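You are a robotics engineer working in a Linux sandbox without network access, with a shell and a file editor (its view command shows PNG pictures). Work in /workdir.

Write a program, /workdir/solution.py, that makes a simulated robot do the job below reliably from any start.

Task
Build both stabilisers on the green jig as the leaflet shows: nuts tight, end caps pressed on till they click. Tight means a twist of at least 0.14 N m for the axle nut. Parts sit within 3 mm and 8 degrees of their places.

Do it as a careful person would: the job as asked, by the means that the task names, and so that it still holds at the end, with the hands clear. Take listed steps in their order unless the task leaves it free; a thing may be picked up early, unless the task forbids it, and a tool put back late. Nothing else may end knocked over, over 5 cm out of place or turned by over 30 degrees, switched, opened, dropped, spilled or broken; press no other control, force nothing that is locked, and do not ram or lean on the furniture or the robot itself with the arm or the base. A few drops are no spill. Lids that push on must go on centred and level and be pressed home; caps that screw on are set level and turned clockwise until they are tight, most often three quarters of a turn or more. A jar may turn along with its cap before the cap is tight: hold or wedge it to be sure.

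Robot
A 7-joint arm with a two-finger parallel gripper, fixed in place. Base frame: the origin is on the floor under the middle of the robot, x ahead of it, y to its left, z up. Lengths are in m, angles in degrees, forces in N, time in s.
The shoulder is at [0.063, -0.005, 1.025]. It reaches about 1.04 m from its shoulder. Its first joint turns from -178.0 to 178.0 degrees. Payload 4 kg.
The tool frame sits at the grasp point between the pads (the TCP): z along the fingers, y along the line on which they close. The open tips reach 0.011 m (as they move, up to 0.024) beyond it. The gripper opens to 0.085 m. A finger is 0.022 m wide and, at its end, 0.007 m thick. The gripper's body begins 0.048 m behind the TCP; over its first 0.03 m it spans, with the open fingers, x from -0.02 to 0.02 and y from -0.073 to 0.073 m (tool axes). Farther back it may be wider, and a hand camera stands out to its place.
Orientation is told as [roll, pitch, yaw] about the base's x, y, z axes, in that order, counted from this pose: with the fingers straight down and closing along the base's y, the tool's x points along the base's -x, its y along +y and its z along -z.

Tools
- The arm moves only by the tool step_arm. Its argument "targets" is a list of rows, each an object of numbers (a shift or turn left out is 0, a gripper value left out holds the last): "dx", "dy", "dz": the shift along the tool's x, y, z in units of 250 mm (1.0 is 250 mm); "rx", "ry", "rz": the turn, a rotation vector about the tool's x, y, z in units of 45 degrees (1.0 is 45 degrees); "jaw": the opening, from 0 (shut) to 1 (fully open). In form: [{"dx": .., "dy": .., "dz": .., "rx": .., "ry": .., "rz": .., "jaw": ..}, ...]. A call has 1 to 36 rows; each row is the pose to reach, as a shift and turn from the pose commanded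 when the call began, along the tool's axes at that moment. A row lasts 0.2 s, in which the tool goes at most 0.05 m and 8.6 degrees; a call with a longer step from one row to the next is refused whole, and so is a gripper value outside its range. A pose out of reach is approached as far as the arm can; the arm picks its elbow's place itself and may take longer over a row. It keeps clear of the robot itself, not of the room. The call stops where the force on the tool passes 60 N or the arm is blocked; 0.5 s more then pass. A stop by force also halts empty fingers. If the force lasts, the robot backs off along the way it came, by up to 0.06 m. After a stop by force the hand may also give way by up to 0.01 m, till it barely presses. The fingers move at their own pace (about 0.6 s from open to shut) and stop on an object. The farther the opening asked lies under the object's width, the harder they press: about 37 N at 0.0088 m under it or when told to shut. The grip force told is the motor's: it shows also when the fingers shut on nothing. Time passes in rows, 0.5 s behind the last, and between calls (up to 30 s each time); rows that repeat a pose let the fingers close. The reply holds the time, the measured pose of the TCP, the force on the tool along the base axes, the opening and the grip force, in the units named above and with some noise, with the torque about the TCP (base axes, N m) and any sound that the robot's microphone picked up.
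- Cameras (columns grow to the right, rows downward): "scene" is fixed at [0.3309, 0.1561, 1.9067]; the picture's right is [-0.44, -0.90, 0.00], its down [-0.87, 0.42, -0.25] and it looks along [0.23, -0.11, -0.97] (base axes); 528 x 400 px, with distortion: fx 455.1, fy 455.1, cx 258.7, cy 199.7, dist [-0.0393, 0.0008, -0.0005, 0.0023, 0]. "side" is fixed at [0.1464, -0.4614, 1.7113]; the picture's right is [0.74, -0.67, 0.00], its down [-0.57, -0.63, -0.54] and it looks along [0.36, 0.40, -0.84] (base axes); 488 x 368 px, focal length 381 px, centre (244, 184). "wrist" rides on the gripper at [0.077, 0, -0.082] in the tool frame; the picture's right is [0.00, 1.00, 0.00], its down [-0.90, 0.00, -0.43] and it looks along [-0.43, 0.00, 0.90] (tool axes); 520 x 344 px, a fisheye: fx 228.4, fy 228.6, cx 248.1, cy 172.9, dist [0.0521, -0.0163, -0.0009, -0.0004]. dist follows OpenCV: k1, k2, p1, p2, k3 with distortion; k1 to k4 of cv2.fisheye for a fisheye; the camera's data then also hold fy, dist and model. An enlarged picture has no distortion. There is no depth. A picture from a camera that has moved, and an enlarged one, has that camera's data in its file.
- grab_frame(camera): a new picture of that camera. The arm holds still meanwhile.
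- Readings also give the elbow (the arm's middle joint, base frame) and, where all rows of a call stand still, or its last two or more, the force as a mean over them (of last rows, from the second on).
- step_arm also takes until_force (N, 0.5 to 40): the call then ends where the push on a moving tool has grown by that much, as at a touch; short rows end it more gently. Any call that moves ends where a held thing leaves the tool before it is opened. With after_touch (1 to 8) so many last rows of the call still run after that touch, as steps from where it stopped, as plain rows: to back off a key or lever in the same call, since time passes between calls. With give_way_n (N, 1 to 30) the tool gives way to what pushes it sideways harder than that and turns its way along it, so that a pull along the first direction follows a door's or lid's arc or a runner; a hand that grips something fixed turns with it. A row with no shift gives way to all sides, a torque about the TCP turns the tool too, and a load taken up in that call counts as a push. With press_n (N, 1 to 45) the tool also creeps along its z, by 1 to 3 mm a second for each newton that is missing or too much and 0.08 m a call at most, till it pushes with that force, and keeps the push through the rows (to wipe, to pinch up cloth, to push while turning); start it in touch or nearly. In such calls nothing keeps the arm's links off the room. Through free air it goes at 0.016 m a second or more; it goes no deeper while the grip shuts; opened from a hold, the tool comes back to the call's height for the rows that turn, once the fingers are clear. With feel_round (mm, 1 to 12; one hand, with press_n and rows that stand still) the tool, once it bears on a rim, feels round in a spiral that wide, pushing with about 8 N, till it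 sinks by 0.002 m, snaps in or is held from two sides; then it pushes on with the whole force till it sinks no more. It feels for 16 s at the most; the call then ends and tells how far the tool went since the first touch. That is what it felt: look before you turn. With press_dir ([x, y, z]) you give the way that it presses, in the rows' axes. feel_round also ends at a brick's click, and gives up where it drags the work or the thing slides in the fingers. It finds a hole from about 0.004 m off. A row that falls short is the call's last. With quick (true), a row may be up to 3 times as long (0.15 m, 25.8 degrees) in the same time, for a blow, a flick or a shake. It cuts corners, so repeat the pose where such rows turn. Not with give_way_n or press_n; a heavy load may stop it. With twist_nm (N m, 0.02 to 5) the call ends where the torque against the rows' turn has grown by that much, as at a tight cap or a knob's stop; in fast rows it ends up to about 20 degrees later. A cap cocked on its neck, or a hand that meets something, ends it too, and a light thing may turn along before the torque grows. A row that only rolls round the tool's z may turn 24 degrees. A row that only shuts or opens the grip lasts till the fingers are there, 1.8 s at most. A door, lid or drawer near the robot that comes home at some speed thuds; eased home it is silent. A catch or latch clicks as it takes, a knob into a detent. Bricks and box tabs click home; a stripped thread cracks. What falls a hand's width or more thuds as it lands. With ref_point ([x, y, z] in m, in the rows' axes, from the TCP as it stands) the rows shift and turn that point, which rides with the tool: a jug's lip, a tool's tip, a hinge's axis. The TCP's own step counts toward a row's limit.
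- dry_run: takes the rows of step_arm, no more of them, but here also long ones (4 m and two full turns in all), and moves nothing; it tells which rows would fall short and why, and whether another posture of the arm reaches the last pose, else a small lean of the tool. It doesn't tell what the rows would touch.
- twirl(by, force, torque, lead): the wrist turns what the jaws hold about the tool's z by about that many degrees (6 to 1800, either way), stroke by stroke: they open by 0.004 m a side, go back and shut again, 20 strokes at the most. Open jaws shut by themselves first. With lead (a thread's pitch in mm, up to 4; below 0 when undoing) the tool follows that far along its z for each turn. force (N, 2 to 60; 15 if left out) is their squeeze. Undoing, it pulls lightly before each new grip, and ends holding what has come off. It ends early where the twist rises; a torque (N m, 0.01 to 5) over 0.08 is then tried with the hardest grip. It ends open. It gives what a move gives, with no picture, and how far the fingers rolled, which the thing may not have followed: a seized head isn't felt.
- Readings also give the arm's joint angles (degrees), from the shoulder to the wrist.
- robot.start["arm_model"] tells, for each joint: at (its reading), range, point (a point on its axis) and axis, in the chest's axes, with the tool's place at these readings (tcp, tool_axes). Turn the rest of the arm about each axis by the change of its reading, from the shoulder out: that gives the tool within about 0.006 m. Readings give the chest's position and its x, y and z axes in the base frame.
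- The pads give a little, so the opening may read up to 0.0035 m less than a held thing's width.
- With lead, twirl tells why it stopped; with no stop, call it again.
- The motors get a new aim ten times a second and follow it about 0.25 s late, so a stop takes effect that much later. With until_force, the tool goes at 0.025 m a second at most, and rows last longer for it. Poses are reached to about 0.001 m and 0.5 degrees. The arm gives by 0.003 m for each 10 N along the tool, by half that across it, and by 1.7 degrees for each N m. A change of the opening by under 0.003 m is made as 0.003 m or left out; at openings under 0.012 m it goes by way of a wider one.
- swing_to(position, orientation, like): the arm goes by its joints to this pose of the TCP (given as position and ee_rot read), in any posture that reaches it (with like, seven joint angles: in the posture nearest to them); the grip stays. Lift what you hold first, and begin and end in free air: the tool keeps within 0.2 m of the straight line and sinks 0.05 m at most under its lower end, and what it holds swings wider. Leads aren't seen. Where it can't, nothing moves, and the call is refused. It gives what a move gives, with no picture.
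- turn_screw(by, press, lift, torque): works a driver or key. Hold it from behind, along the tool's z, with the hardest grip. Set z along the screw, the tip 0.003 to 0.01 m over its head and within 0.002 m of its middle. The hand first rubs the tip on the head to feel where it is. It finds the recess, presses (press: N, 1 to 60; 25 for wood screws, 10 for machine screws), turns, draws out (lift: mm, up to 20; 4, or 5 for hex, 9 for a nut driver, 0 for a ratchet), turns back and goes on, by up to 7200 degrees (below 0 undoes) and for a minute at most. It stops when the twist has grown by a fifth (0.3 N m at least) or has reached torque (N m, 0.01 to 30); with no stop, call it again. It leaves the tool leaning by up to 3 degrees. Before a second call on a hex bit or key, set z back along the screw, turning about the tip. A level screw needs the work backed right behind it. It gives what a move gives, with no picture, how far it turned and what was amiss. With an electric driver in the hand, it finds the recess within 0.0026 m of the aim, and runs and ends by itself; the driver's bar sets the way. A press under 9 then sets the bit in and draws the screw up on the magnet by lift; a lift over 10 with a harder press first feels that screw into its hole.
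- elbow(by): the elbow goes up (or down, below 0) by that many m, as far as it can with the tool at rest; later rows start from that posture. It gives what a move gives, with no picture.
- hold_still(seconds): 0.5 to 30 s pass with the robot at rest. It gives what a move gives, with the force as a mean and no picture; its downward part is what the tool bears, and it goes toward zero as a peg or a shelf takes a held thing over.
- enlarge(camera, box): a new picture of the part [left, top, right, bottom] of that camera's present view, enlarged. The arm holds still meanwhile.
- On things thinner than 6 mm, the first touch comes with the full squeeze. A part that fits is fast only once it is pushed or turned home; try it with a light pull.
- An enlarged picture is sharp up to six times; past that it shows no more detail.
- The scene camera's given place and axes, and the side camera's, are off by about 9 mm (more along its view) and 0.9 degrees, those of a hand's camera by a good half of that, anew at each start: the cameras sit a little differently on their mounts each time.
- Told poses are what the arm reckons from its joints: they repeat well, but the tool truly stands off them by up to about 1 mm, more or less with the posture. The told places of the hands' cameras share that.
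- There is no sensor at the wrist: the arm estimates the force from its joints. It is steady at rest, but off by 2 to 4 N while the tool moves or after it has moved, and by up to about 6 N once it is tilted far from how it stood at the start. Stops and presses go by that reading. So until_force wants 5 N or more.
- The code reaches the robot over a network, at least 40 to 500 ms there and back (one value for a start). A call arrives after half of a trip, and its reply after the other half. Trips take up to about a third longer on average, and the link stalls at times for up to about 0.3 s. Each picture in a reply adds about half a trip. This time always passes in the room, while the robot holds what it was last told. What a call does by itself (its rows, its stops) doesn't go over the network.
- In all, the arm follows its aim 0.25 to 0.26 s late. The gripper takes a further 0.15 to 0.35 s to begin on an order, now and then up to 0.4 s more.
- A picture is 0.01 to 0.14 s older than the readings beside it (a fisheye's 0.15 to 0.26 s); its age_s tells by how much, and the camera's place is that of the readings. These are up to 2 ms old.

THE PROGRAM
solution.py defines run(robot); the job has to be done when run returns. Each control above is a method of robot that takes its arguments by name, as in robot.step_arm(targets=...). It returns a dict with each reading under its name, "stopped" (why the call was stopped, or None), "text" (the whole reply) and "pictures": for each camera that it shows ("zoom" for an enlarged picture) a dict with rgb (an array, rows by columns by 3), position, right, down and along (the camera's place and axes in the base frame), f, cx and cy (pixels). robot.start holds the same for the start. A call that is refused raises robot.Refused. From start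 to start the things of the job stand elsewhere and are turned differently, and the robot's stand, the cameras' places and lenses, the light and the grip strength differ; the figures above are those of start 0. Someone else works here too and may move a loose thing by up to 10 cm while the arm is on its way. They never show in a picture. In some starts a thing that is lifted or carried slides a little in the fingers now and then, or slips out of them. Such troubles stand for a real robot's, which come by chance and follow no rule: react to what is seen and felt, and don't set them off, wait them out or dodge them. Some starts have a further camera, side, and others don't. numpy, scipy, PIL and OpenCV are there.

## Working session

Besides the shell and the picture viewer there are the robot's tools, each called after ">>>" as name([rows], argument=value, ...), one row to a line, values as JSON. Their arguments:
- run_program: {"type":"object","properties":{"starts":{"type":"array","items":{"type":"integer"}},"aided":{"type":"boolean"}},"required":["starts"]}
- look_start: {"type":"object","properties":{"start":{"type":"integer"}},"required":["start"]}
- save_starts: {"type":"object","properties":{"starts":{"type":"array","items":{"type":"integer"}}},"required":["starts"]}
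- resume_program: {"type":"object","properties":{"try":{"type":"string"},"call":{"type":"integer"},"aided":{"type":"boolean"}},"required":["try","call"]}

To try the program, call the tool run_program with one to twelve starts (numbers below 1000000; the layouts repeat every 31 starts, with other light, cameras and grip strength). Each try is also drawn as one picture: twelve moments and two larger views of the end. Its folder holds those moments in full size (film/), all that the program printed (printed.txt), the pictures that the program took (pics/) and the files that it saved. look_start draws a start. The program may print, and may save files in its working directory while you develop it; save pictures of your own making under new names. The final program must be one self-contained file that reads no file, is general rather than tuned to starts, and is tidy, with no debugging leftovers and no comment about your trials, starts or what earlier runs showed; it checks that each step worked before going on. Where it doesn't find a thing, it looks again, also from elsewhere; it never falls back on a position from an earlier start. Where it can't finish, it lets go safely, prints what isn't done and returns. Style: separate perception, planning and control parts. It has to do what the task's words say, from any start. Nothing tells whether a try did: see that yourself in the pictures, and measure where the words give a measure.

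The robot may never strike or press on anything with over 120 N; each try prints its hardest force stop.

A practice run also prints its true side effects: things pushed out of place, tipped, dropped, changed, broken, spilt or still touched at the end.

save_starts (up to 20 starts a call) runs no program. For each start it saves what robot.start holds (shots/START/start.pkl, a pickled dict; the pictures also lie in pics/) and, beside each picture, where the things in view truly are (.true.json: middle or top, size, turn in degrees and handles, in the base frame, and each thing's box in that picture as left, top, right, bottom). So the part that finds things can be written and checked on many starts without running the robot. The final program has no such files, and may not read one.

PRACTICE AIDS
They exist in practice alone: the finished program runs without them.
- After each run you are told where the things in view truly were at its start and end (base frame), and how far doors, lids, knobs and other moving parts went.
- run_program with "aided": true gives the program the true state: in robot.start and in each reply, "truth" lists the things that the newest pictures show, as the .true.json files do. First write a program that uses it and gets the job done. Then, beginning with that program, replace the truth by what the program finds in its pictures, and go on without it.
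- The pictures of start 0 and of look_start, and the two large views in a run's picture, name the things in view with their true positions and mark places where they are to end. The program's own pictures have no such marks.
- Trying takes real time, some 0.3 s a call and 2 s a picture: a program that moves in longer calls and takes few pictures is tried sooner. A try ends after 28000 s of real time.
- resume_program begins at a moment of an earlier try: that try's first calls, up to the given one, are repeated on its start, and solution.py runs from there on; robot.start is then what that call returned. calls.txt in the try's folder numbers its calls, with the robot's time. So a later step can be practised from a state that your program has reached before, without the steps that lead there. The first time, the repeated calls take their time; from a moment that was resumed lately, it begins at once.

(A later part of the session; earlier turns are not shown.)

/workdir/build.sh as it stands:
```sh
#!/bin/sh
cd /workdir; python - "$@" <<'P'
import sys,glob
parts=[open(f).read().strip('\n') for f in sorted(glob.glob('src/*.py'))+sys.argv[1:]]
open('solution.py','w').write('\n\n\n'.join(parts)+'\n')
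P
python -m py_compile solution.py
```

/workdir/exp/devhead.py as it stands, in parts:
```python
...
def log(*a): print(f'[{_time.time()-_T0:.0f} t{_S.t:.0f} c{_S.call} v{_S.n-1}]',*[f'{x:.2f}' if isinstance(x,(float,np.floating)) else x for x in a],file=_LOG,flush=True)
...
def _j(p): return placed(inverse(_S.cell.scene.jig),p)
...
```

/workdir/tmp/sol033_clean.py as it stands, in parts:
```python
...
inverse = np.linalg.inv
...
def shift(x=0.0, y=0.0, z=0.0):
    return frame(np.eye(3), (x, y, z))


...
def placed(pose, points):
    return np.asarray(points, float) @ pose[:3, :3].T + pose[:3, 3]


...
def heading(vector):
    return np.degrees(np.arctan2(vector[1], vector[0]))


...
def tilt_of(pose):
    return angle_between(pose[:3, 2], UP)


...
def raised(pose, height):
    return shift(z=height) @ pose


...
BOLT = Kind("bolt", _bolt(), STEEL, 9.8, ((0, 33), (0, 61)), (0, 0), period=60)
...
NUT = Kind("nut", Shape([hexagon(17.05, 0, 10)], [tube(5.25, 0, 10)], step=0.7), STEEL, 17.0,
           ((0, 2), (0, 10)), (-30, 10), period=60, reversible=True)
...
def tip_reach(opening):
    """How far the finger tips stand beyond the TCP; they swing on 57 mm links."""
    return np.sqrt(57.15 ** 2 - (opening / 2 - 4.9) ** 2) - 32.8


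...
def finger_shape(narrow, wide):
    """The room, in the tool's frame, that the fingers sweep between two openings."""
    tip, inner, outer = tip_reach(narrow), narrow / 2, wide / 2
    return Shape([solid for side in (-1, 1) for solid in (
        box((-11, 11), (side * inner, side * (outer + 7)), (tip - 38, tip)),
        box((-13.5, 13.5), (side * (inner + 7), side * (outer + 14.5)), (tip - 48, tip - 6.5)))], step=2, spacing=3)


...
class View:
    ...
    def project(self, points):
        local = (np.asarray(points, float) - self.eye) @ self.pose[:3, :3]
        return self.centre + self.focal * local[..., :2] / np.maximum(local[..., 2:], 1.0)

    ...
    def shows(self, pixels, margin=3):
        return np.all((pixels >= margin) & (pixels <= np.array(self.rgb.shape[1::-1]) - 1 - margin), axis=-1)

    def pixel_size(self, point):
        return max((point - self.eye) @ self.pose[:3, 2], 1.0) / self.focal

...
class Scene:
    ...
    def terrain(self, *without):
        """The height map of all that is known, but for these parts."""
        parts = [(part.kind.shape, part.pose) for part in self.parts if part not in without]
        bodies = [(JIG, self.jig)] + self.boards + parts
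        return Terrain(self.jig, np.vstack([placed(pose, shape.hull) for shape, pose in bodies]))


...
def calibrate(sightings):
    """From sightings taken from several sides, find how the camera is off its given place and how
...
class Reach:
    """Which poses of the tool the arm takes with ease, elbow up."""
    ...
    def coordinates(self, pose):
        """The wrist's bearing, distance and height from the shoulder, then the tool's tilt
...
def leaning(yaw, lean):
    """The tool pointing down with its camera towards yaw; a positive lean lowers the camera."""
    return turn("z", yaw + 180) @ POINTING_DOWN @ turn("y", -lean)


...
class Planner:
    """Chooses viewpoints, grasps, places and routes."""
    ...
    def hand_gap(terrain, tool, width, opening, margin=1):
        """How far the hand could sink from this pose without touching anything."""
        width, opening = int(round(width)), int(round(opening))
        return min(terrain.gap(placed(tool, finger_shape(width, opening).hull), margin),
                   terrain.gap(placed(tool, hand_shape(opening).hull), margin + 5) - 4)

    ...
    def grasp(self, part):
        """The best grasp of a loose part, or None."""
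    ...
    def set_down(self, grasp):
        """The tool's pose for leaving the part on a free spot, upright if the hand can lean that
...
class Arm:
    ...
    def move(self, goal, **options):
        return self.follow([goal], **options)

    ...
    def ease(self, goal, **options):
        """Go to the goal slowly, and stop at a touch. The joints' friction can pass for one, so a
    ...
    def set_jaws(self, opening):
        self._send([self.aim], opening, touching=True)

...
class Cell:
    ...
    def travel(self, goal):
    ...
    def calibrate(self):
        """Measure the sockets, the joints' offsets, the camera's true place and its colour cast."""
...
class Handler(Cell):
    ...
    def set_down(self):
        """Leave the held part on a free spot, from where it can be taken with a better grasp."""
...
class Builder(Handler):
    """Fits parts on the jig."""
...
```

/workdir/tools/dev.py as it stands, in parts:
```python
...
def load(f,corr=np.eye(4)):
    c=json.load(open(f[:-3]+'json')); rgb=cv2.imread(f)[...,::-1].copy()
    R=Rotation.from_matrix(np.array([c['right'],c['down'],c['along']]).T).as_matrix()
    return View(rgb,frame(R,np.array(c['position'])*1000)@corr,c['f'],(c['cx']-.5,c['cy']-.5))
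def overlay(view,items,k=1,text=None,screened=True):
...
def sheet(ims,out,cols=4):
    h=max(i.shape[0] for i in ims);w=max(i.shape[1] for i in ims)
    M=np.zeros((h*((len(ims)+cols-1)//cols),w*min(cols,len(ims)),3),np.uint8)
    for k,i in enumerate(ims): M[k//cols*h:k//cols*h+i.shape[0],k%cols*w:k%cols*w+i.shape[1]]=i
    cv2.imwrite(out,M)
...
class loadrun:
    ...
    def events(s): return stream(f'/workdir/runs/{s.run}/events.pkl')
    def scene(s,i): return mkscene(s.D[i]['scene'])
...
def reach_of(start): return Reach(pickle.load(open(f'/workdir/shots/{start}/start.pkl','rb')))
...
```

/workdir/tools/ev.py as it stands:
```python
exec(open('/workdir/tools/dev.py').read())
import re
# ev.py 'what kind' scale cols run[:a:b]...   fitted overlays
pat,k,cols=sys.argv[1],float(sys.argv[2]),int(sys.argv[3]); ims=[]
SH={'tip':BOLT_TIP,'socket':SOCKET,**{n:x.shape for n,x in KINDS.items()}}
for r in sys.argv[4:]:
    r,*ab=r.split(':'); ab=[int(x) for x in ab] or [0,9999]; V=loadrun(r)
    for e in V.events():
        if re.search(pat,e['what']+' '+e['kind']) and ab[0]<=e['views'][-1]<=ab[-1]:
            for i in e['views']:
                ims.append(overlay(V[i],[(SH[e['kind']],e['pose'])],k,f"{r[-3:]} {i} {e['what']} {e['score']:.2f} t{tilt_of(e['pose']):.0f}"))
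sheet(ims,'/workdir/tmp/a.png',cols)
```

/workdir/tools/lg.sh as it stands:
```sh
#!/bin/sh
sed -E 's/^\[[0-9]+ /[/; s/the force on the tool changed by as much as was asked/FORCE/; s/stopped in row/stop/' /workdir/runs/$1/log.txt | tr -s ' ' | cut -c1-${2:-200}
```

>>> run_program(starts=[27], aided=true)

```text
start 27: the program crashed; ended at 84 s after 37 calls; force stops 0; side effects: none; picture: runs/036_start27/film.png
truly, at the start (base frame, m): stabiliser jig middle [0.565, 0.12, 0.818], turned -90.0 degrees; axle bolt middle [0.581, 0.562, 0.774], turned 28.0 degrees; brass bush middle [0.461, 0.459, 0.771], turned -90.0 degrees; stabiliser wheel middle [0.428, 0.581, 0.77], turned 78.0 degrees; wide washer middle [0.51, 0.407, 0.762], turned -90.0 degrees; wide washer middle [0.46, 0.407, 0.762], turned -90.0 degrees; spacer middle [0.699, 0.396, 0.746], turned -164.0 degrees; cranked bracket middle [0.469, 0.312, 0.796], turned -90.0 degrees; axle bolt middle [0.319, -0.213, 0.784], turned -108.0 degrees; brass bush middle [0.452, -0.225, 0.771], turned -93.0 degrees; stabiliser wheel middle [0.423, -0.358, 0.77], turned 95.0 degrees; wide washer middle [0.505, -0.176, 0.762], turned -93.0 degrees; wide washer middle [0.455, -0.173, 0.762], turned -93.0 degrees; spacer middle [0.397, 0.117, 0.746], turned -174.0 degrees; cranked bracket middle [0.469, -0.079, 0.796], turned -93.0 degrees; axle nut middle [0.356, 0.223, 0.745], turned -143.0 degrees
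truly, at the end (base frame, m): stabiliser jig middle [0.565, 0.12, 0.818], turned -90.0 degrees; axle bolt middle [0.581, 0.562, 0.774], turned 28.0 degrees; brass bush middle [0.461, 0.459, 0.771], turned -90.0 degrees; stabiliser wheel middle [0.428, 0.581, 0.77], turned 78.0 degrees; wide washer middle [0.51, 0.407, 0.762], turned -90.0 degrees; wide washer middle [0.46, 0.407, 0.762], turned -90.0 degrees; spacer middle [0.699, 0.396, 0.746], turned -164.0 degrees; cranked bracket middle [0.469, 0.312, 0.796], turned -90.0 degrees; axle bolt middle [0.319, -0.213, 0.784], turned -108.0 degrees; brass bush middle [0.452, -0.225, 0.771], turned -93.0 degrees; stabiliser wheel middle [0.423, -0.358, 0.77], turned 95.0 degrees; wide washer middle [0.505, -0.176, 0.762], turned -93.0 degrees; wide washer middle [0.455, -0.173, 0.762], turned -93.0 degrees; spacer middle [0.397, 0.117, 0.746], turned -174.0 degrees; cranked bracket middle [0.469, -0.079, 0.796], turned -93.0 degrees; axle nut middle [0.356, 0.223, 0.745], turned -143.0 degrees
crashed, see log.txt
```

```bash
cd /workdir; tools/lg.sh 035_start27 260 | grep -E "probe|CRASH|Error"; cp tmp/sol033_clean.py solution.py
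```

```text
sed: can't read /workdir/runs/035_start27/log.txt: No such file or directory
```

```bash
cd /workdir; tools/lg.sh 036_start27 260 | tail -32
```

```text
[t9 c2 v-1] unwind [-13.7 21.3 -48.1 97.5 16.9 68.7 141.4] [20.2 14.1 -1.4 94. 0.3 47.1 0.2]
[t11 c5 v0] jig (array([563.1, 124.7, 764.5]), np.float64(-90.2))
[t15 c8 v1] jig (array([564.4, 124.1, 764.8]), np.float64(-89.9))
[t39 c28 v9] cal 8 [ 5.6 -2.8 7.1 -0.3 -0.1 0.1] [ 0. 0.1 0.1 -0.2 0.4 0. -0. ] 0.04
[t46 c29 v9] said: out of reach, approached as far as the arm can: row 23 (row 23: joint 4 at its end (1 is at the shoulder); short by 0.023 m and 5.0 degrees) [ 0.9 0.1 -0.1] op 85.20
[t48 c30 v9] said: out of reach, approached as far as the arm can: row 1 (row 1: joint 4 at its end (1 is at the shoulder); short by 0.012 m and 0.0 degrees) [ 0.3 0. -0.7] op 85.20
[t56 c31 v9] unwind [ 45.2 77.4 38.1 2.1 -38.2 100.8 -128.9] [44.6 13.9 0.4 94.6 -0.7 46.4 0.9]
[t60 c32 v9] said: out of reach, approached as far as the arm can: row 18 (row 18: joint 4 at its end (1 is at the shoulder); short by 0.009 m and 4.0 degrees) [ 0.4 0.2 -0.4] op 85.20
[t62 c33 v9] said: out of reach, approached as far as the arm can: row 1 (row 1: joint 4 at its end (1 is at the shoulder); short by 0.012 m and 0.0 degrees) [ 0.2 0. -0.6] op 85.20
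[t70 c34 v9] unwind [ 46.9 77. 34.5 2.1 -33.9 100.2 -132.2] [45.8 13.9 -0.3 94.4 0.3 46.6 -0.3]
[t75 c35 v9] said: out of reach, approached as far as the arm can: row 18 (row 18: joint 4 at its end (1 is at the shoulder); short by 0.009 m and 4.0 degrees) [0.4 0.8 0.8] op 85.20
[t77 c36 v9] said: out of reach, approached as far as the arm can: row 1 (row 1: joint 4 at its end (1 is at the shoulder); short by 0.012 m and 0.0 degrees) [0. 0.9 0. ] op 85.20
[t84 c37 v9] unwind [ 47.1 76.9 35.3 2.2 -35. 100.1 -132. ] [45.9 14. -0.2 94.4 -0.3 46.5 0.2]
[t84 c37 v9] MISHAP the arm was held up on its way
[t84 c37 v9] CRASH Traceback (most recent call last):
 File "solution.py", line 2229, in run
 try: _run(robot)
 ~~~~^^^^^^^
 File "solution.py", line 2245, in _run
 if first_: b.travel(raised(tool,90)); arm.set_jaws(0); first_=False
 ~~~~~~~~^^^^^^^^^^^^^^^^^
 File "solution.py", line 1692, in travel
 raise Mishap("the arm was held up on its way")
<run_path>.Mishap: the arm was held up on its way
```

```bash
cd /workdir; cat > exp/probe.py <<'P'
def _run(robot):
    b=Builder(robot); b.calibrate(); J=b.scene.jig; arm=b.arm
    first_=True
    for x,y in [(-405,-10),(-405,0),(-405,10),(-405,18),(-405,26),(-405,34),(-405,42),(-405,50),(-405,70),(-370,50),(-370,34),(-370,18),(-370,0)]:
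        tool=J@shift(x,y,-15)@leaning(90,-25)@shift(11,0,-tip_reach(0))
        if first_: b.travel(raised(tool,90)); arm.set_jaws(0); first_=False
        arm.move(raised(tool,65)); arm.ease(tool); log('probe',x,y,_j(placed(arm.pose,[(-11,0,tip_reach(0)),(11,0,tip_reach(0))])).round(1).tolist(),arm.force); arm.move(raised(tool,65))
P
./build.sh exp/devhead.py exp/probe.py
```

```text
(no output)
```

>>> run_program(starts=[27], aided=true)

```text
start 27: the program ran to its end; ended at 119 s after 79 calls; force stops 0; side effects: none; picture: runs/037_start27/film.png
truly, at the start (base frame, m): stabiliser jig middle [0.565, 0.12, 0.818], turned -90.0 degrees; axle bolt middle [0.581, 0.562, 0.774], turned 28.0 degrees; brass bush middle [0.461, 0.459, 0.771], turned -90.0 degrees; stabiliser wheel middle [0.428, 0.581, 0.77], turned 78.0 degrees; wide washer middle [0.51, 0.407, 0.762], turned -90.0 degrees; wide washer middle [0.46, 0.407, 0.762], turned -90.0 degrees; spacer middle [0.699, 0.396, 0.746], turned -164.0 degrees; cranked bracket middle [0.469, 0.312, 0.796], turned -90.0 degrees; axle bolt middle [0.319, -0.213, 0.784], turned -108.0 degrees; brass bush middle [0.452, -0.225, 0.771], turned -93.0 degrees; stabiliser wheel middle [0.423, -0.358, 0.77], turned 95.0 degrees; wide washer middle [0.505, -0.176, 0.762], turned -93.0 degrees; wide washer middle [0.455, -0.173, 0.762], turned -93.0 degrees; spacer middle [0.397, 0.117, 0.746], turned -174.0 degrees; cranked bracket middle [0.469, -0.079, 0.796], turned -93.0 degrees; axle nut middle [0.356, 0.223, 0.745], turned -143.0 degrees
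truly, at the end (base frame, m): stabiliser jig middle [0.565, 0.12, 0.818], turned -90.0 degrees; axle bolt middle [0.581, 0.565, 0.772], turned 0.0 degrees; brass bush middle [0.46, 0.459, 0.771], turned -90.0 degrees; stabiliser wheel middle [0.428, 0.581, 0.77], turned 78.0 degrees; wide washer middle [0.51, 0.407, 0.762], turned -90.0 degrees; wide washer middle [0.46, 0.407, 0.762], turned -90.0 degrees; spacer middle [0.699, 0.396, 0.746], turned -164.0 degrees; cranked bracket middle [0.469, 0.312, 0.796], turned -90.0 degrees; axle bolt middle [0.319, -0.213, 0.784], turned -108.0 degrees; brass bush middle [0.452, -0.225, 0.771], turned -93.0 degrees; stabiliser wheel middle [0.423, -0.358, 0.77], turned 95.0 degrees; wide washer middle [0.505, -0.176, 0.762], turned -93.0 degrees; wide washer middle [0.455, -0.173, 0.762], turned -93.0 degrees; spacer middle [0.397, 0.117, 0.746], turned -174.0 degrees; cranked bracket middle [0.469, -0.079, 0.796], turned -93.0 degrees; axle nut middle [0.356, 0.223, 0.745], turned -143.0 degrees
```

```bash
cd /workdir; r=$(ls runs | tail -1); echo $r; tools/lg.sh $r 260 | grep -E "probe|CRASH|Error|reach"; cp tmp/sol033_clean.py solution.py
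```

```text
037_start27
[t49 c32 v9] probe -405 -10 [[-405.0, -10.1, -15.3], [-404.9, 9.9, -6.1]] [0.1 0.2 0.3]
[t55 c35 v9] probe -405 0 [[-405.1, -0.7, -15.2], [-405.0, 19.3, -5.9]] [ 0. -0.2 1.1]
[t61 c39 v9] probe -405 10 [[-405.9, 10.7, 5.0], [-405.9, 30.6, 14.3]] [-0.1 0.2 0.9]
[t67 c43 v9] probe -405 18 [[-406.1, 18.3, 8.4], [-406.1, 38.2, 17.7]] [ 0.2 0.8 -0.2]
[t72 c47 v9] probe -405 26 [[-405.2, 26.4, 12.0], [-405.2, 46.4, 21.3]] [-0.5 0.3 -0.5]
[t78 c51 v9] probe -405 34 [[-405.4, 33.9, 15.2], [-405.5, 53.8, 24.5]] [-1.5 0.2 0.1]
[t85 c55 v9] probe -405 42 [[-405.3, 41.7, 16.2], [-405.3, 61.6, 25.6]] [-0.4 -0.2 2. ]
[t90 c59 v9] probe -405 50 [[-405.3, 50.9, 17.4], [-405.3, 70.9, 26.7]] [-0.3 0.2 0.6]
[t96 c63 v9] probe -405 70 [[-405.6, 71.2, 17.0], [-405.4, 91.1, 26.4]] [-0.6 0.2 2.2]
[t101 c67 v9] probe -370 50 [[-370.6, 50.4, 16.2], [-370.6, 70.3, 25.5]] [-1.7 0.5 2. ]
[t107 c71 v9] probe -370 34 [[-370.4, 35.0, 15.9], [-370.5, 55.0, 25.2]] [-1. -0.1 1.1]
[t113 c75 v9] probe -370 18 [[-370.3, 19.7, 7.9], [-370.2, 39.6, 17.3]] [-0.5 -0.5 0.9]
[t118 c78 v9] probe -370 0 [[-370.1, -0.8, -15.2], [-370.2, 19.2, -5.9]] [-0.2 0. -0.3]
```

```bash
cd /workdir; cat > tmp/g27.py <<'P'
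exec(open('/workdir/tools/dev.py').read())
V=loadrun('034_start27'); E=[e for e in V.events() if e['what']=='pinpoint']
start=pickle.load(open('/workdir/shots/27/start.pkl','rb'))
bumps=[]
def tell(g,B):
    f=placed(B@g.tool,finger_shape(int(g.opening),int(g.opening)).hull); m=f[:,1]>33
    line=placed(g.part,[(0,0,z) for z in range(9,88)]); on=(abs(line[:,0])<10.5)&(line[:,2]<tip_reach(10)-1)
    print('  lean',round(g.lean),'z',(B@g.tool)[:3,2],'op',g.opening,'tips',placed(B@g.tool,[(-11,0,tip_reach(g.opening)),(11,0,tip_reach(g.opening))]).round(0).tolist(),'into shirt',(16.5-f[m,2]).max().round(1) if m.any() else None,'shank held',np.arange(9,88)[on][[0,-1]])
for n in range(0,len(E),2):
    e=max(E[n:n+2],key=lambda e:e['score'])
    sc=V.scene(e['views'][-1]); B=inverse(sc.jig); pl=Planner(Reach(start),sc); pl.bumps=list(bumps)
    part=min([p for p in sc.loose if p.kind is BOLT],key=lambda p:placed(B,p.middle)[0]); part.pose=e['pose']
    c=placed(B,sc.clutter); m=(abs(c[:,0]+442)<25); print('clutter y from',c[m,1].min())
    t=time.time(); g=pl.grasp(part); print(time.time()-t); tell(g,B); bumps.append(g.tool)
    t=time.time(); r=pl.set_down(g); print('  set down',r and placed(B,r[1].middle),r and tilt_of(r[1].pose),time.time()-t)
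pl.bumps=bumps
for k in range(5):
    g=pl.grasp(part); tell(g,B); bumps.append(g.tool)
P
python tmp/g27.py
```

```text
clutter y from 28.000005401758813
0.6723997592926025
  lean -65 z [-0.15  0.16 -0.97] op 25.8 tips [[-441.0, 8.0, 6.0], [-442.0, 30.0, 10.0]] into shirt None shank held [36 58]
  set down [-240.   40.   22.] 0.0 1.2849769592285156
clutter y from 28.000005401758813
0.6429080963134766
  lean -65 z [-0.16  0.19 -0.97] op 25.8 tips [[-442.0, -5.0, 3.0], [-443.0, 17.0, 8.0]] into shirt None shank held [36 43]
  set down [-220.   80.   22.] 0.0 1.3068175315856934
clutter y from 35.99997311560287
0.7080409526824951
  lean -65 z [-0.16  0.19 -0.97] op 25.8 tips [[-442.0, 15.0, 15.0], [-443.0, 37.0, 20.0]] into shirt 0.3 shank held [55 67]
  set down [-220.   60.   22.] 0.0 1.2006034851074219
  lean -65 z [-0.16  0.19 -0.97] op 25.8 tips [[-441.0, 5.0, 10.0], [-443.0, 27.0, 15.0]] into shirt None shank held [48 55]
  lean -65 z [-0.16  0.19 -0.97] op 25.8 tips [[-443.0, 23.0, 9.0], [-445.0, 44.0, 13.0]] into shirt 8.1 shank held [51 74]
  lean -65 z [-0.16  0.19 -0.97] op 25.8 tips [[-442.0, 21.0, 17.0], [-444.0, 43.0, 21.0]] into shirt 0.4 shank held [55 74]
  lean -65 z [-0.16  0.19 -0.97] op 25.8 tips [[-441.0, -5.0, 3.0], [-443.0, 17.0, 8.0]] into shirt None shank held [36 43]
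  lean -65 z [-0.16  0.19 -0.97] op 25.8 tips [[-442.0, 9.0, 6.0], [-444.0, 31.0, 11.0]] into shirt 2.7 shank held [36 58]
```

```bash
cd /workdir; tools/lg.sh 032_start93001 220 | grep -A28 "FIT nut left" | head -48; python tools/ev.py 'pinpoint nut' 0.6 4 032_start93001:80:95
```

```text
[t677 c414 v82] FIT nut left
[t699 c420 v84] pinpoint nut 0.84@-240,-170 z -9.02 [ 5.1 2.6 12.8]
[t710 c424 v84] said: stop 1: FORCE; the commanded pose now lies on the row's line, as far along as the tool got [ 0.8 -1. 1.2] op 33.50
[t711 c425 v84] said: stop 1: FORCE; the commanded pose now lies on the row's line, as far along as the tool got [ 1.8 -1.7 1. ] op 33.50
[t714 c428 v84] MISHAP the fingers missed the nut
[t714 c428 v84] FIT nut left
[t717 c432 v86] found 2 views 1 nut 0.67@-239,-175
[t736 c438 v88] pinpoint nut 0.83@-239,-170 z -8.74 [ 3.8 3.8 13.1]
[t748 c442 v88] said: stop 1: FORCE; the commanded pose now lies on the row's line, as far along as the tool got [ 0.3 -0.9 1. ] op 33.30
[t749 c443 v88] said: stop 1: FORCE; the commanded pose now lies on the row's line, as far along as the tool got [ 0.3 -0.2 0.8] op 32.80
[t752 c446 v88] MISHAP the fingers missed the nut
[t752 c446 v88] FIT nut left
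[t779 c474 v102] found 14 views 4 cap 0.79@378,-176 cap 0.75@-447,-35 nut 0.70@141,-232 nut 0.61@-242,-176
[t812 c478 v104] found 2 views 1 nut 0.66@-240,-176
[t832 c484 v106] pinpoint nut 0.84@-240,-170 z -8.95 [ 3.6 4. 12.9]
[t846 c490 v106] picked lean 4.97 [ 0.4 0. 25.8] op 16.80 35.90 [ 89.7 41.5 5.1 93.9 -11.7 45.7 -80.8]
[t850 c493 v107] held nut 0.79 [ 0.5 -0.5 0.4 0.3 0.3 -0.1]
[t850 c493 v107] tip 0.41 [-0.9 0. ]
[t856 c497 v107] enter True [ 0.7 -0.3 -4.2] [ 0.2 -1.1 -0.7]
[t857 c498 v107] said: stop 1: FORCE; the commanded pose now lies on the row's line, as far along as the tool got [ 0.2 -1. 0.5] op 16.80
[t858 c499 v107] said: stop 1: FORCE; the commanded pose now lies on the row's line, as far along as the tool got [ 0.2 -1. 1.2] op 16.80
[t859 c500 v107] let go at [-72.6 -48.1 77.5] tilt 0.10 [ 0.3 -1.1 1.4]
[t865 c505 v108] tip 0.38 [-0.6 0.6]
[t865 c505 v108] onbolt nut 0.72 [ 0.2 -0.1 9.3 -0.2 -0.1 0.3]
[t932 c509 v108] said: fingers rolled: 900.0 | strokes: 6 [ 1.7 -0.6 -0.2] op 26.00
[t932 c509 v108] twirled 1800 0.20 False
[t1004 c511 v108] said: fingers rolled: 900.0 | strokes: 6 [ 0.9 -1.6 0.2] op 26.00
[t1004 c511 v108] twirled 1800 0.20 False
[t1052 c513 v108] said: fingers rolled: 373.0 | strokes: 5 | stopped: the twist at the wrist rose to the torque asked for [ 0.1 -0.2 1.4] op 26.00
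[t1052 c513 v108] twirled 1800 0.20 True
[t1065 c515 v108] said: fingers rolled: 2.0 | strokes: 2 | stopped: the twist at the wrist rose to the torque asked for [ 0.8 -0.9 1.2] op 26.50
[t1065 c515 v108] twirled 30 0.40 True
[t1072 c517 v108] said: fingers rolled: 30.0 | strokes: 1 [ 0.8 -0.6 0.2] op 26.50
[t1072 c517 v108] twirled 30 0.40 False
[t1078 c522 v109] tip 0.51 [-0.3 -0.6]
[t1078 c522 v109] onbolt nut 0.72 [ 0.7 -0.7 0.9 -0.2 -0.4 26.4]
[t1078 c522 v109] FIT nut right
[t1087 c528 v111] pinpoint nut 0.89@140,-233 z -20.93 [-0.6 0.1 1.1]
[t1095 c533 v111] picked lean 4.87 [ 0.6 0. 25.2] op 17.30 36.40 [ 35.8 28.5 -1.9 129.6 -1.9 26.5 -17.2]
[t1099 c536 v112] held nut 0.79 [ 0.3 -0.5 0.4 -0.2 0.3 0.4]
```

View /workdir/tmp/a.png

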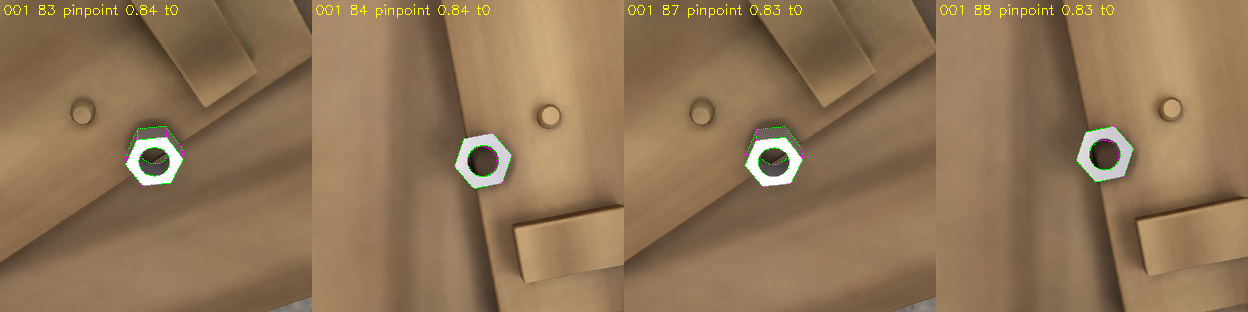

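```bash
cd /workdir; cat tools/ed.py; cat > tmp/b1.py <<'P'
exec(open('/workdir/tools/dev.py').read())
V=loadrun('032_start93001'); sc=V.scene(84); B=inverse(sc.jig)
E=[e for e in V.events() if e['what']=='pinpoint' and e['kind']=='nut']
pl=Planner(reach_of(1),sc); part=min([p for p in sc.loose if p.kind is NUT],key=lambda p:placed(B,p.middle)[0]); part.pose=E[0]['pose']
ims=[]
for k in range(3):
    g=pl.grasp(part); print(g.lean,(B@g.tool)[:3,1],(B@g.tool)[:3,0],g.opening, pl.hand_gap(sc.terrain(part),g.tool,g.width,g.opening),pl.reach.coordinates(g.tool)); pl.bumps.append(g.tool)
for s,p in sc.boards: print(placed(B,p[:3,3]),heading((B@p)[:3,0]))
ims=[overlay(V[i],sc.boards[:1],1) for i in (83,84)]
sheet(ims,'/workdir/tmp/a.png',2)
P
python tmp/b1.py
```

```text
def sub(f,a,b):
    f='/workdir/'+f; s=open(f).read(); assert s.count(a)==1,(f,a,s.count(a)); open(f,'w').write(s.replace(a,b))
def between(f,a,b,new):
    f='/workdir/'+f; s=open(f).read(); i=s.index(a); j=s.index(b,i) if b else len(s); open(f,'w').write(s[:i]+new+s[j:])
5.000000000000008 [ 0.98  0.21 -0.  ] [-0.21  0.97 -0.09] 33.0 1.0448809766505747 [ 88.26 523.75  60.39   2.6    4.27 -31.37]
7.016709298131335e-15 [-0.98 -0.21  0.  ] [ 0.21 -0.98  0.  ] 33.0 1.9845676371011223 [ 89.97 499.47  61.65   0.     0.   146.91]
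7.0167092973908044e-15 [ 0.98  0.21 -0.  ] [-0.21  0.98 -0.  ] 33.0 1.9845676379701445 [ 90.48 492.79  61.65   0.     0.   -33.6 ]
[-354.19 -116.7   -10.  ] 11.582521207472055
[ 335.75 -120.69  -10.  ] -0.0676488437016695
```

View /workdir/tmp/a.png

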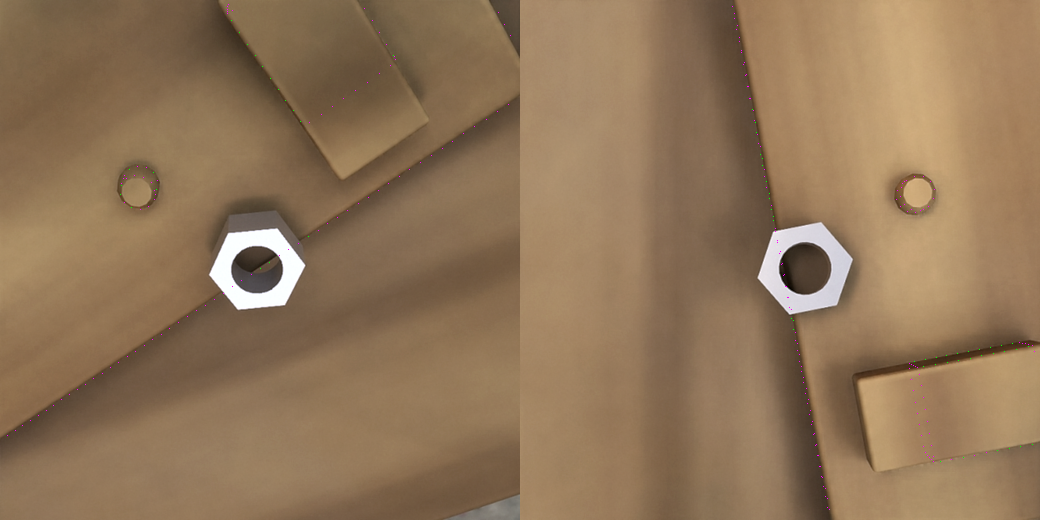

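```bash
cd /workdir; cat > tmp/b2.py <<'P'
exec(open('/workdir/tools/dev.py').read())
V=loadrun('032_start93001'); sc=V.scene(84)
def top(v,P,h,xs,ys,k=5):
    X,Y=np.meshgrid(np.arange(*xs,1/k),np.arange(*ys,-1/k)); px=v.project(placed(P,np.dstack([X,Y,np.full(X.shape,h)]))).astype(np.float32)
    im=cv2.remap(np.clip(v.rgb[...,::-1],0,255).astype(np.uint8),px[...,0],px[...,1],cv2.INTER_CUBIC)
    for y in range(ys[1],ys[0],10): cv2.line(im,(0,int((ys[0]-y)*k)),(12,int((ys[0]-y)*k)),(0,255,255)); cv2.putText(im,str(y),(14,int((ys[0]-y)*k)+4),0,.4,(0,255,255))
    for x in range(xs[0],xs[1],10): cv2.line(im,(int((x-xs[0])*k),0),(int((x-xs[0])*k),10),(0,255,255)); cv2.putText(im,str(x),(int((x-xs[0])*k)-10,22),0,.35,(0,255,255))
    return im, v.shows(px).mean()
ims=[]
for side,(s,P) in zip((1,-1),sc.boards):
    xs=(110,170) if side>0 else (-170,-110)
    c=sorted([(top(V[i],P,12,xs,(0,-90))[1]-V[i].pixel_size(placed(P,(side*135,-45,0)))/3,i) for i in range(83,107)])[-2:]
    ims+=[top(V[i],P,12,xs,(0,-90))[0] for _,i in c]; print(c)
ims.append(top(V[84],sc.boards[0][1],12,(110,170),(0,-90))[0])
sheet(ims,'/workdir/tmp/a.png',5)
P
python tmp/b2.py
```

```text
[(np.float64(0.8295604736220097), 104), (np.float64(0.8425150714764085), 97)]
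[(np.float64(-0.0350728742764512), 105), (np.float64(0.8386743777169667), 93)]
```

View /workdir/tmp/a.png

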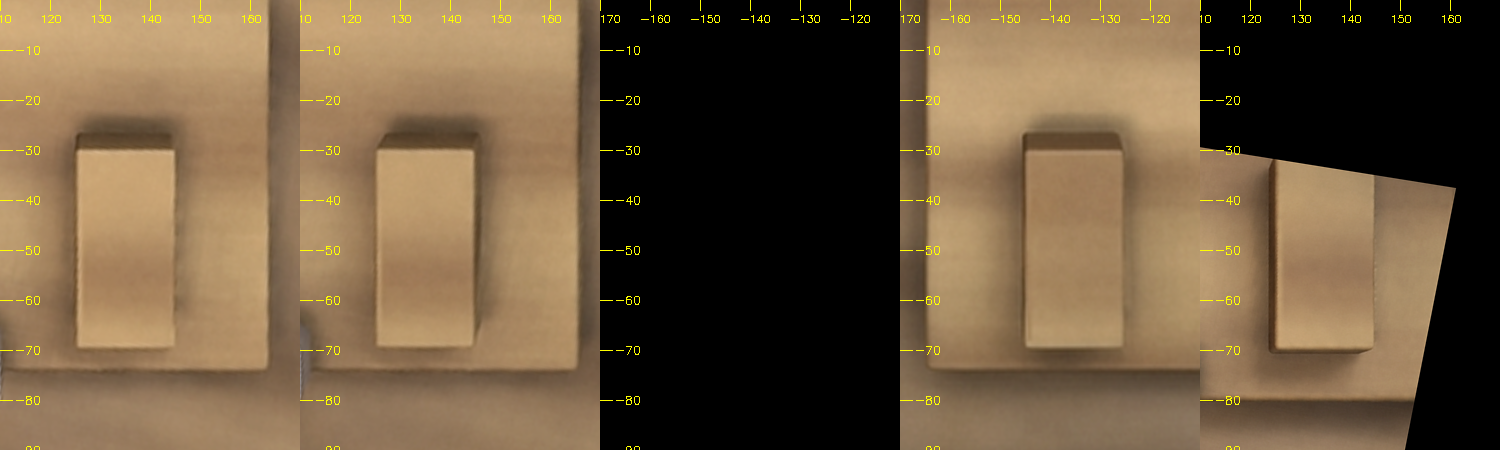

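```bash
cd /workdir; python - <<'P'
s=open('/workdir/tmp/b2.py').read()
s=s.replace("P,12,xs,(0,-90)","P,72,xs,(100,10)").replace("(side*135,-45,0)","(side*135,58,0)").replace("ims.append(top(V[84]","#")
exec(s)
P
```

```text
[(np.float64(0.642328894927938), 86), (np.float64(0.8192452480512495), 98)]
[(np.float64(0.5407948421137779), 93), (np.float64(0.8166935056568703), 94)]
```

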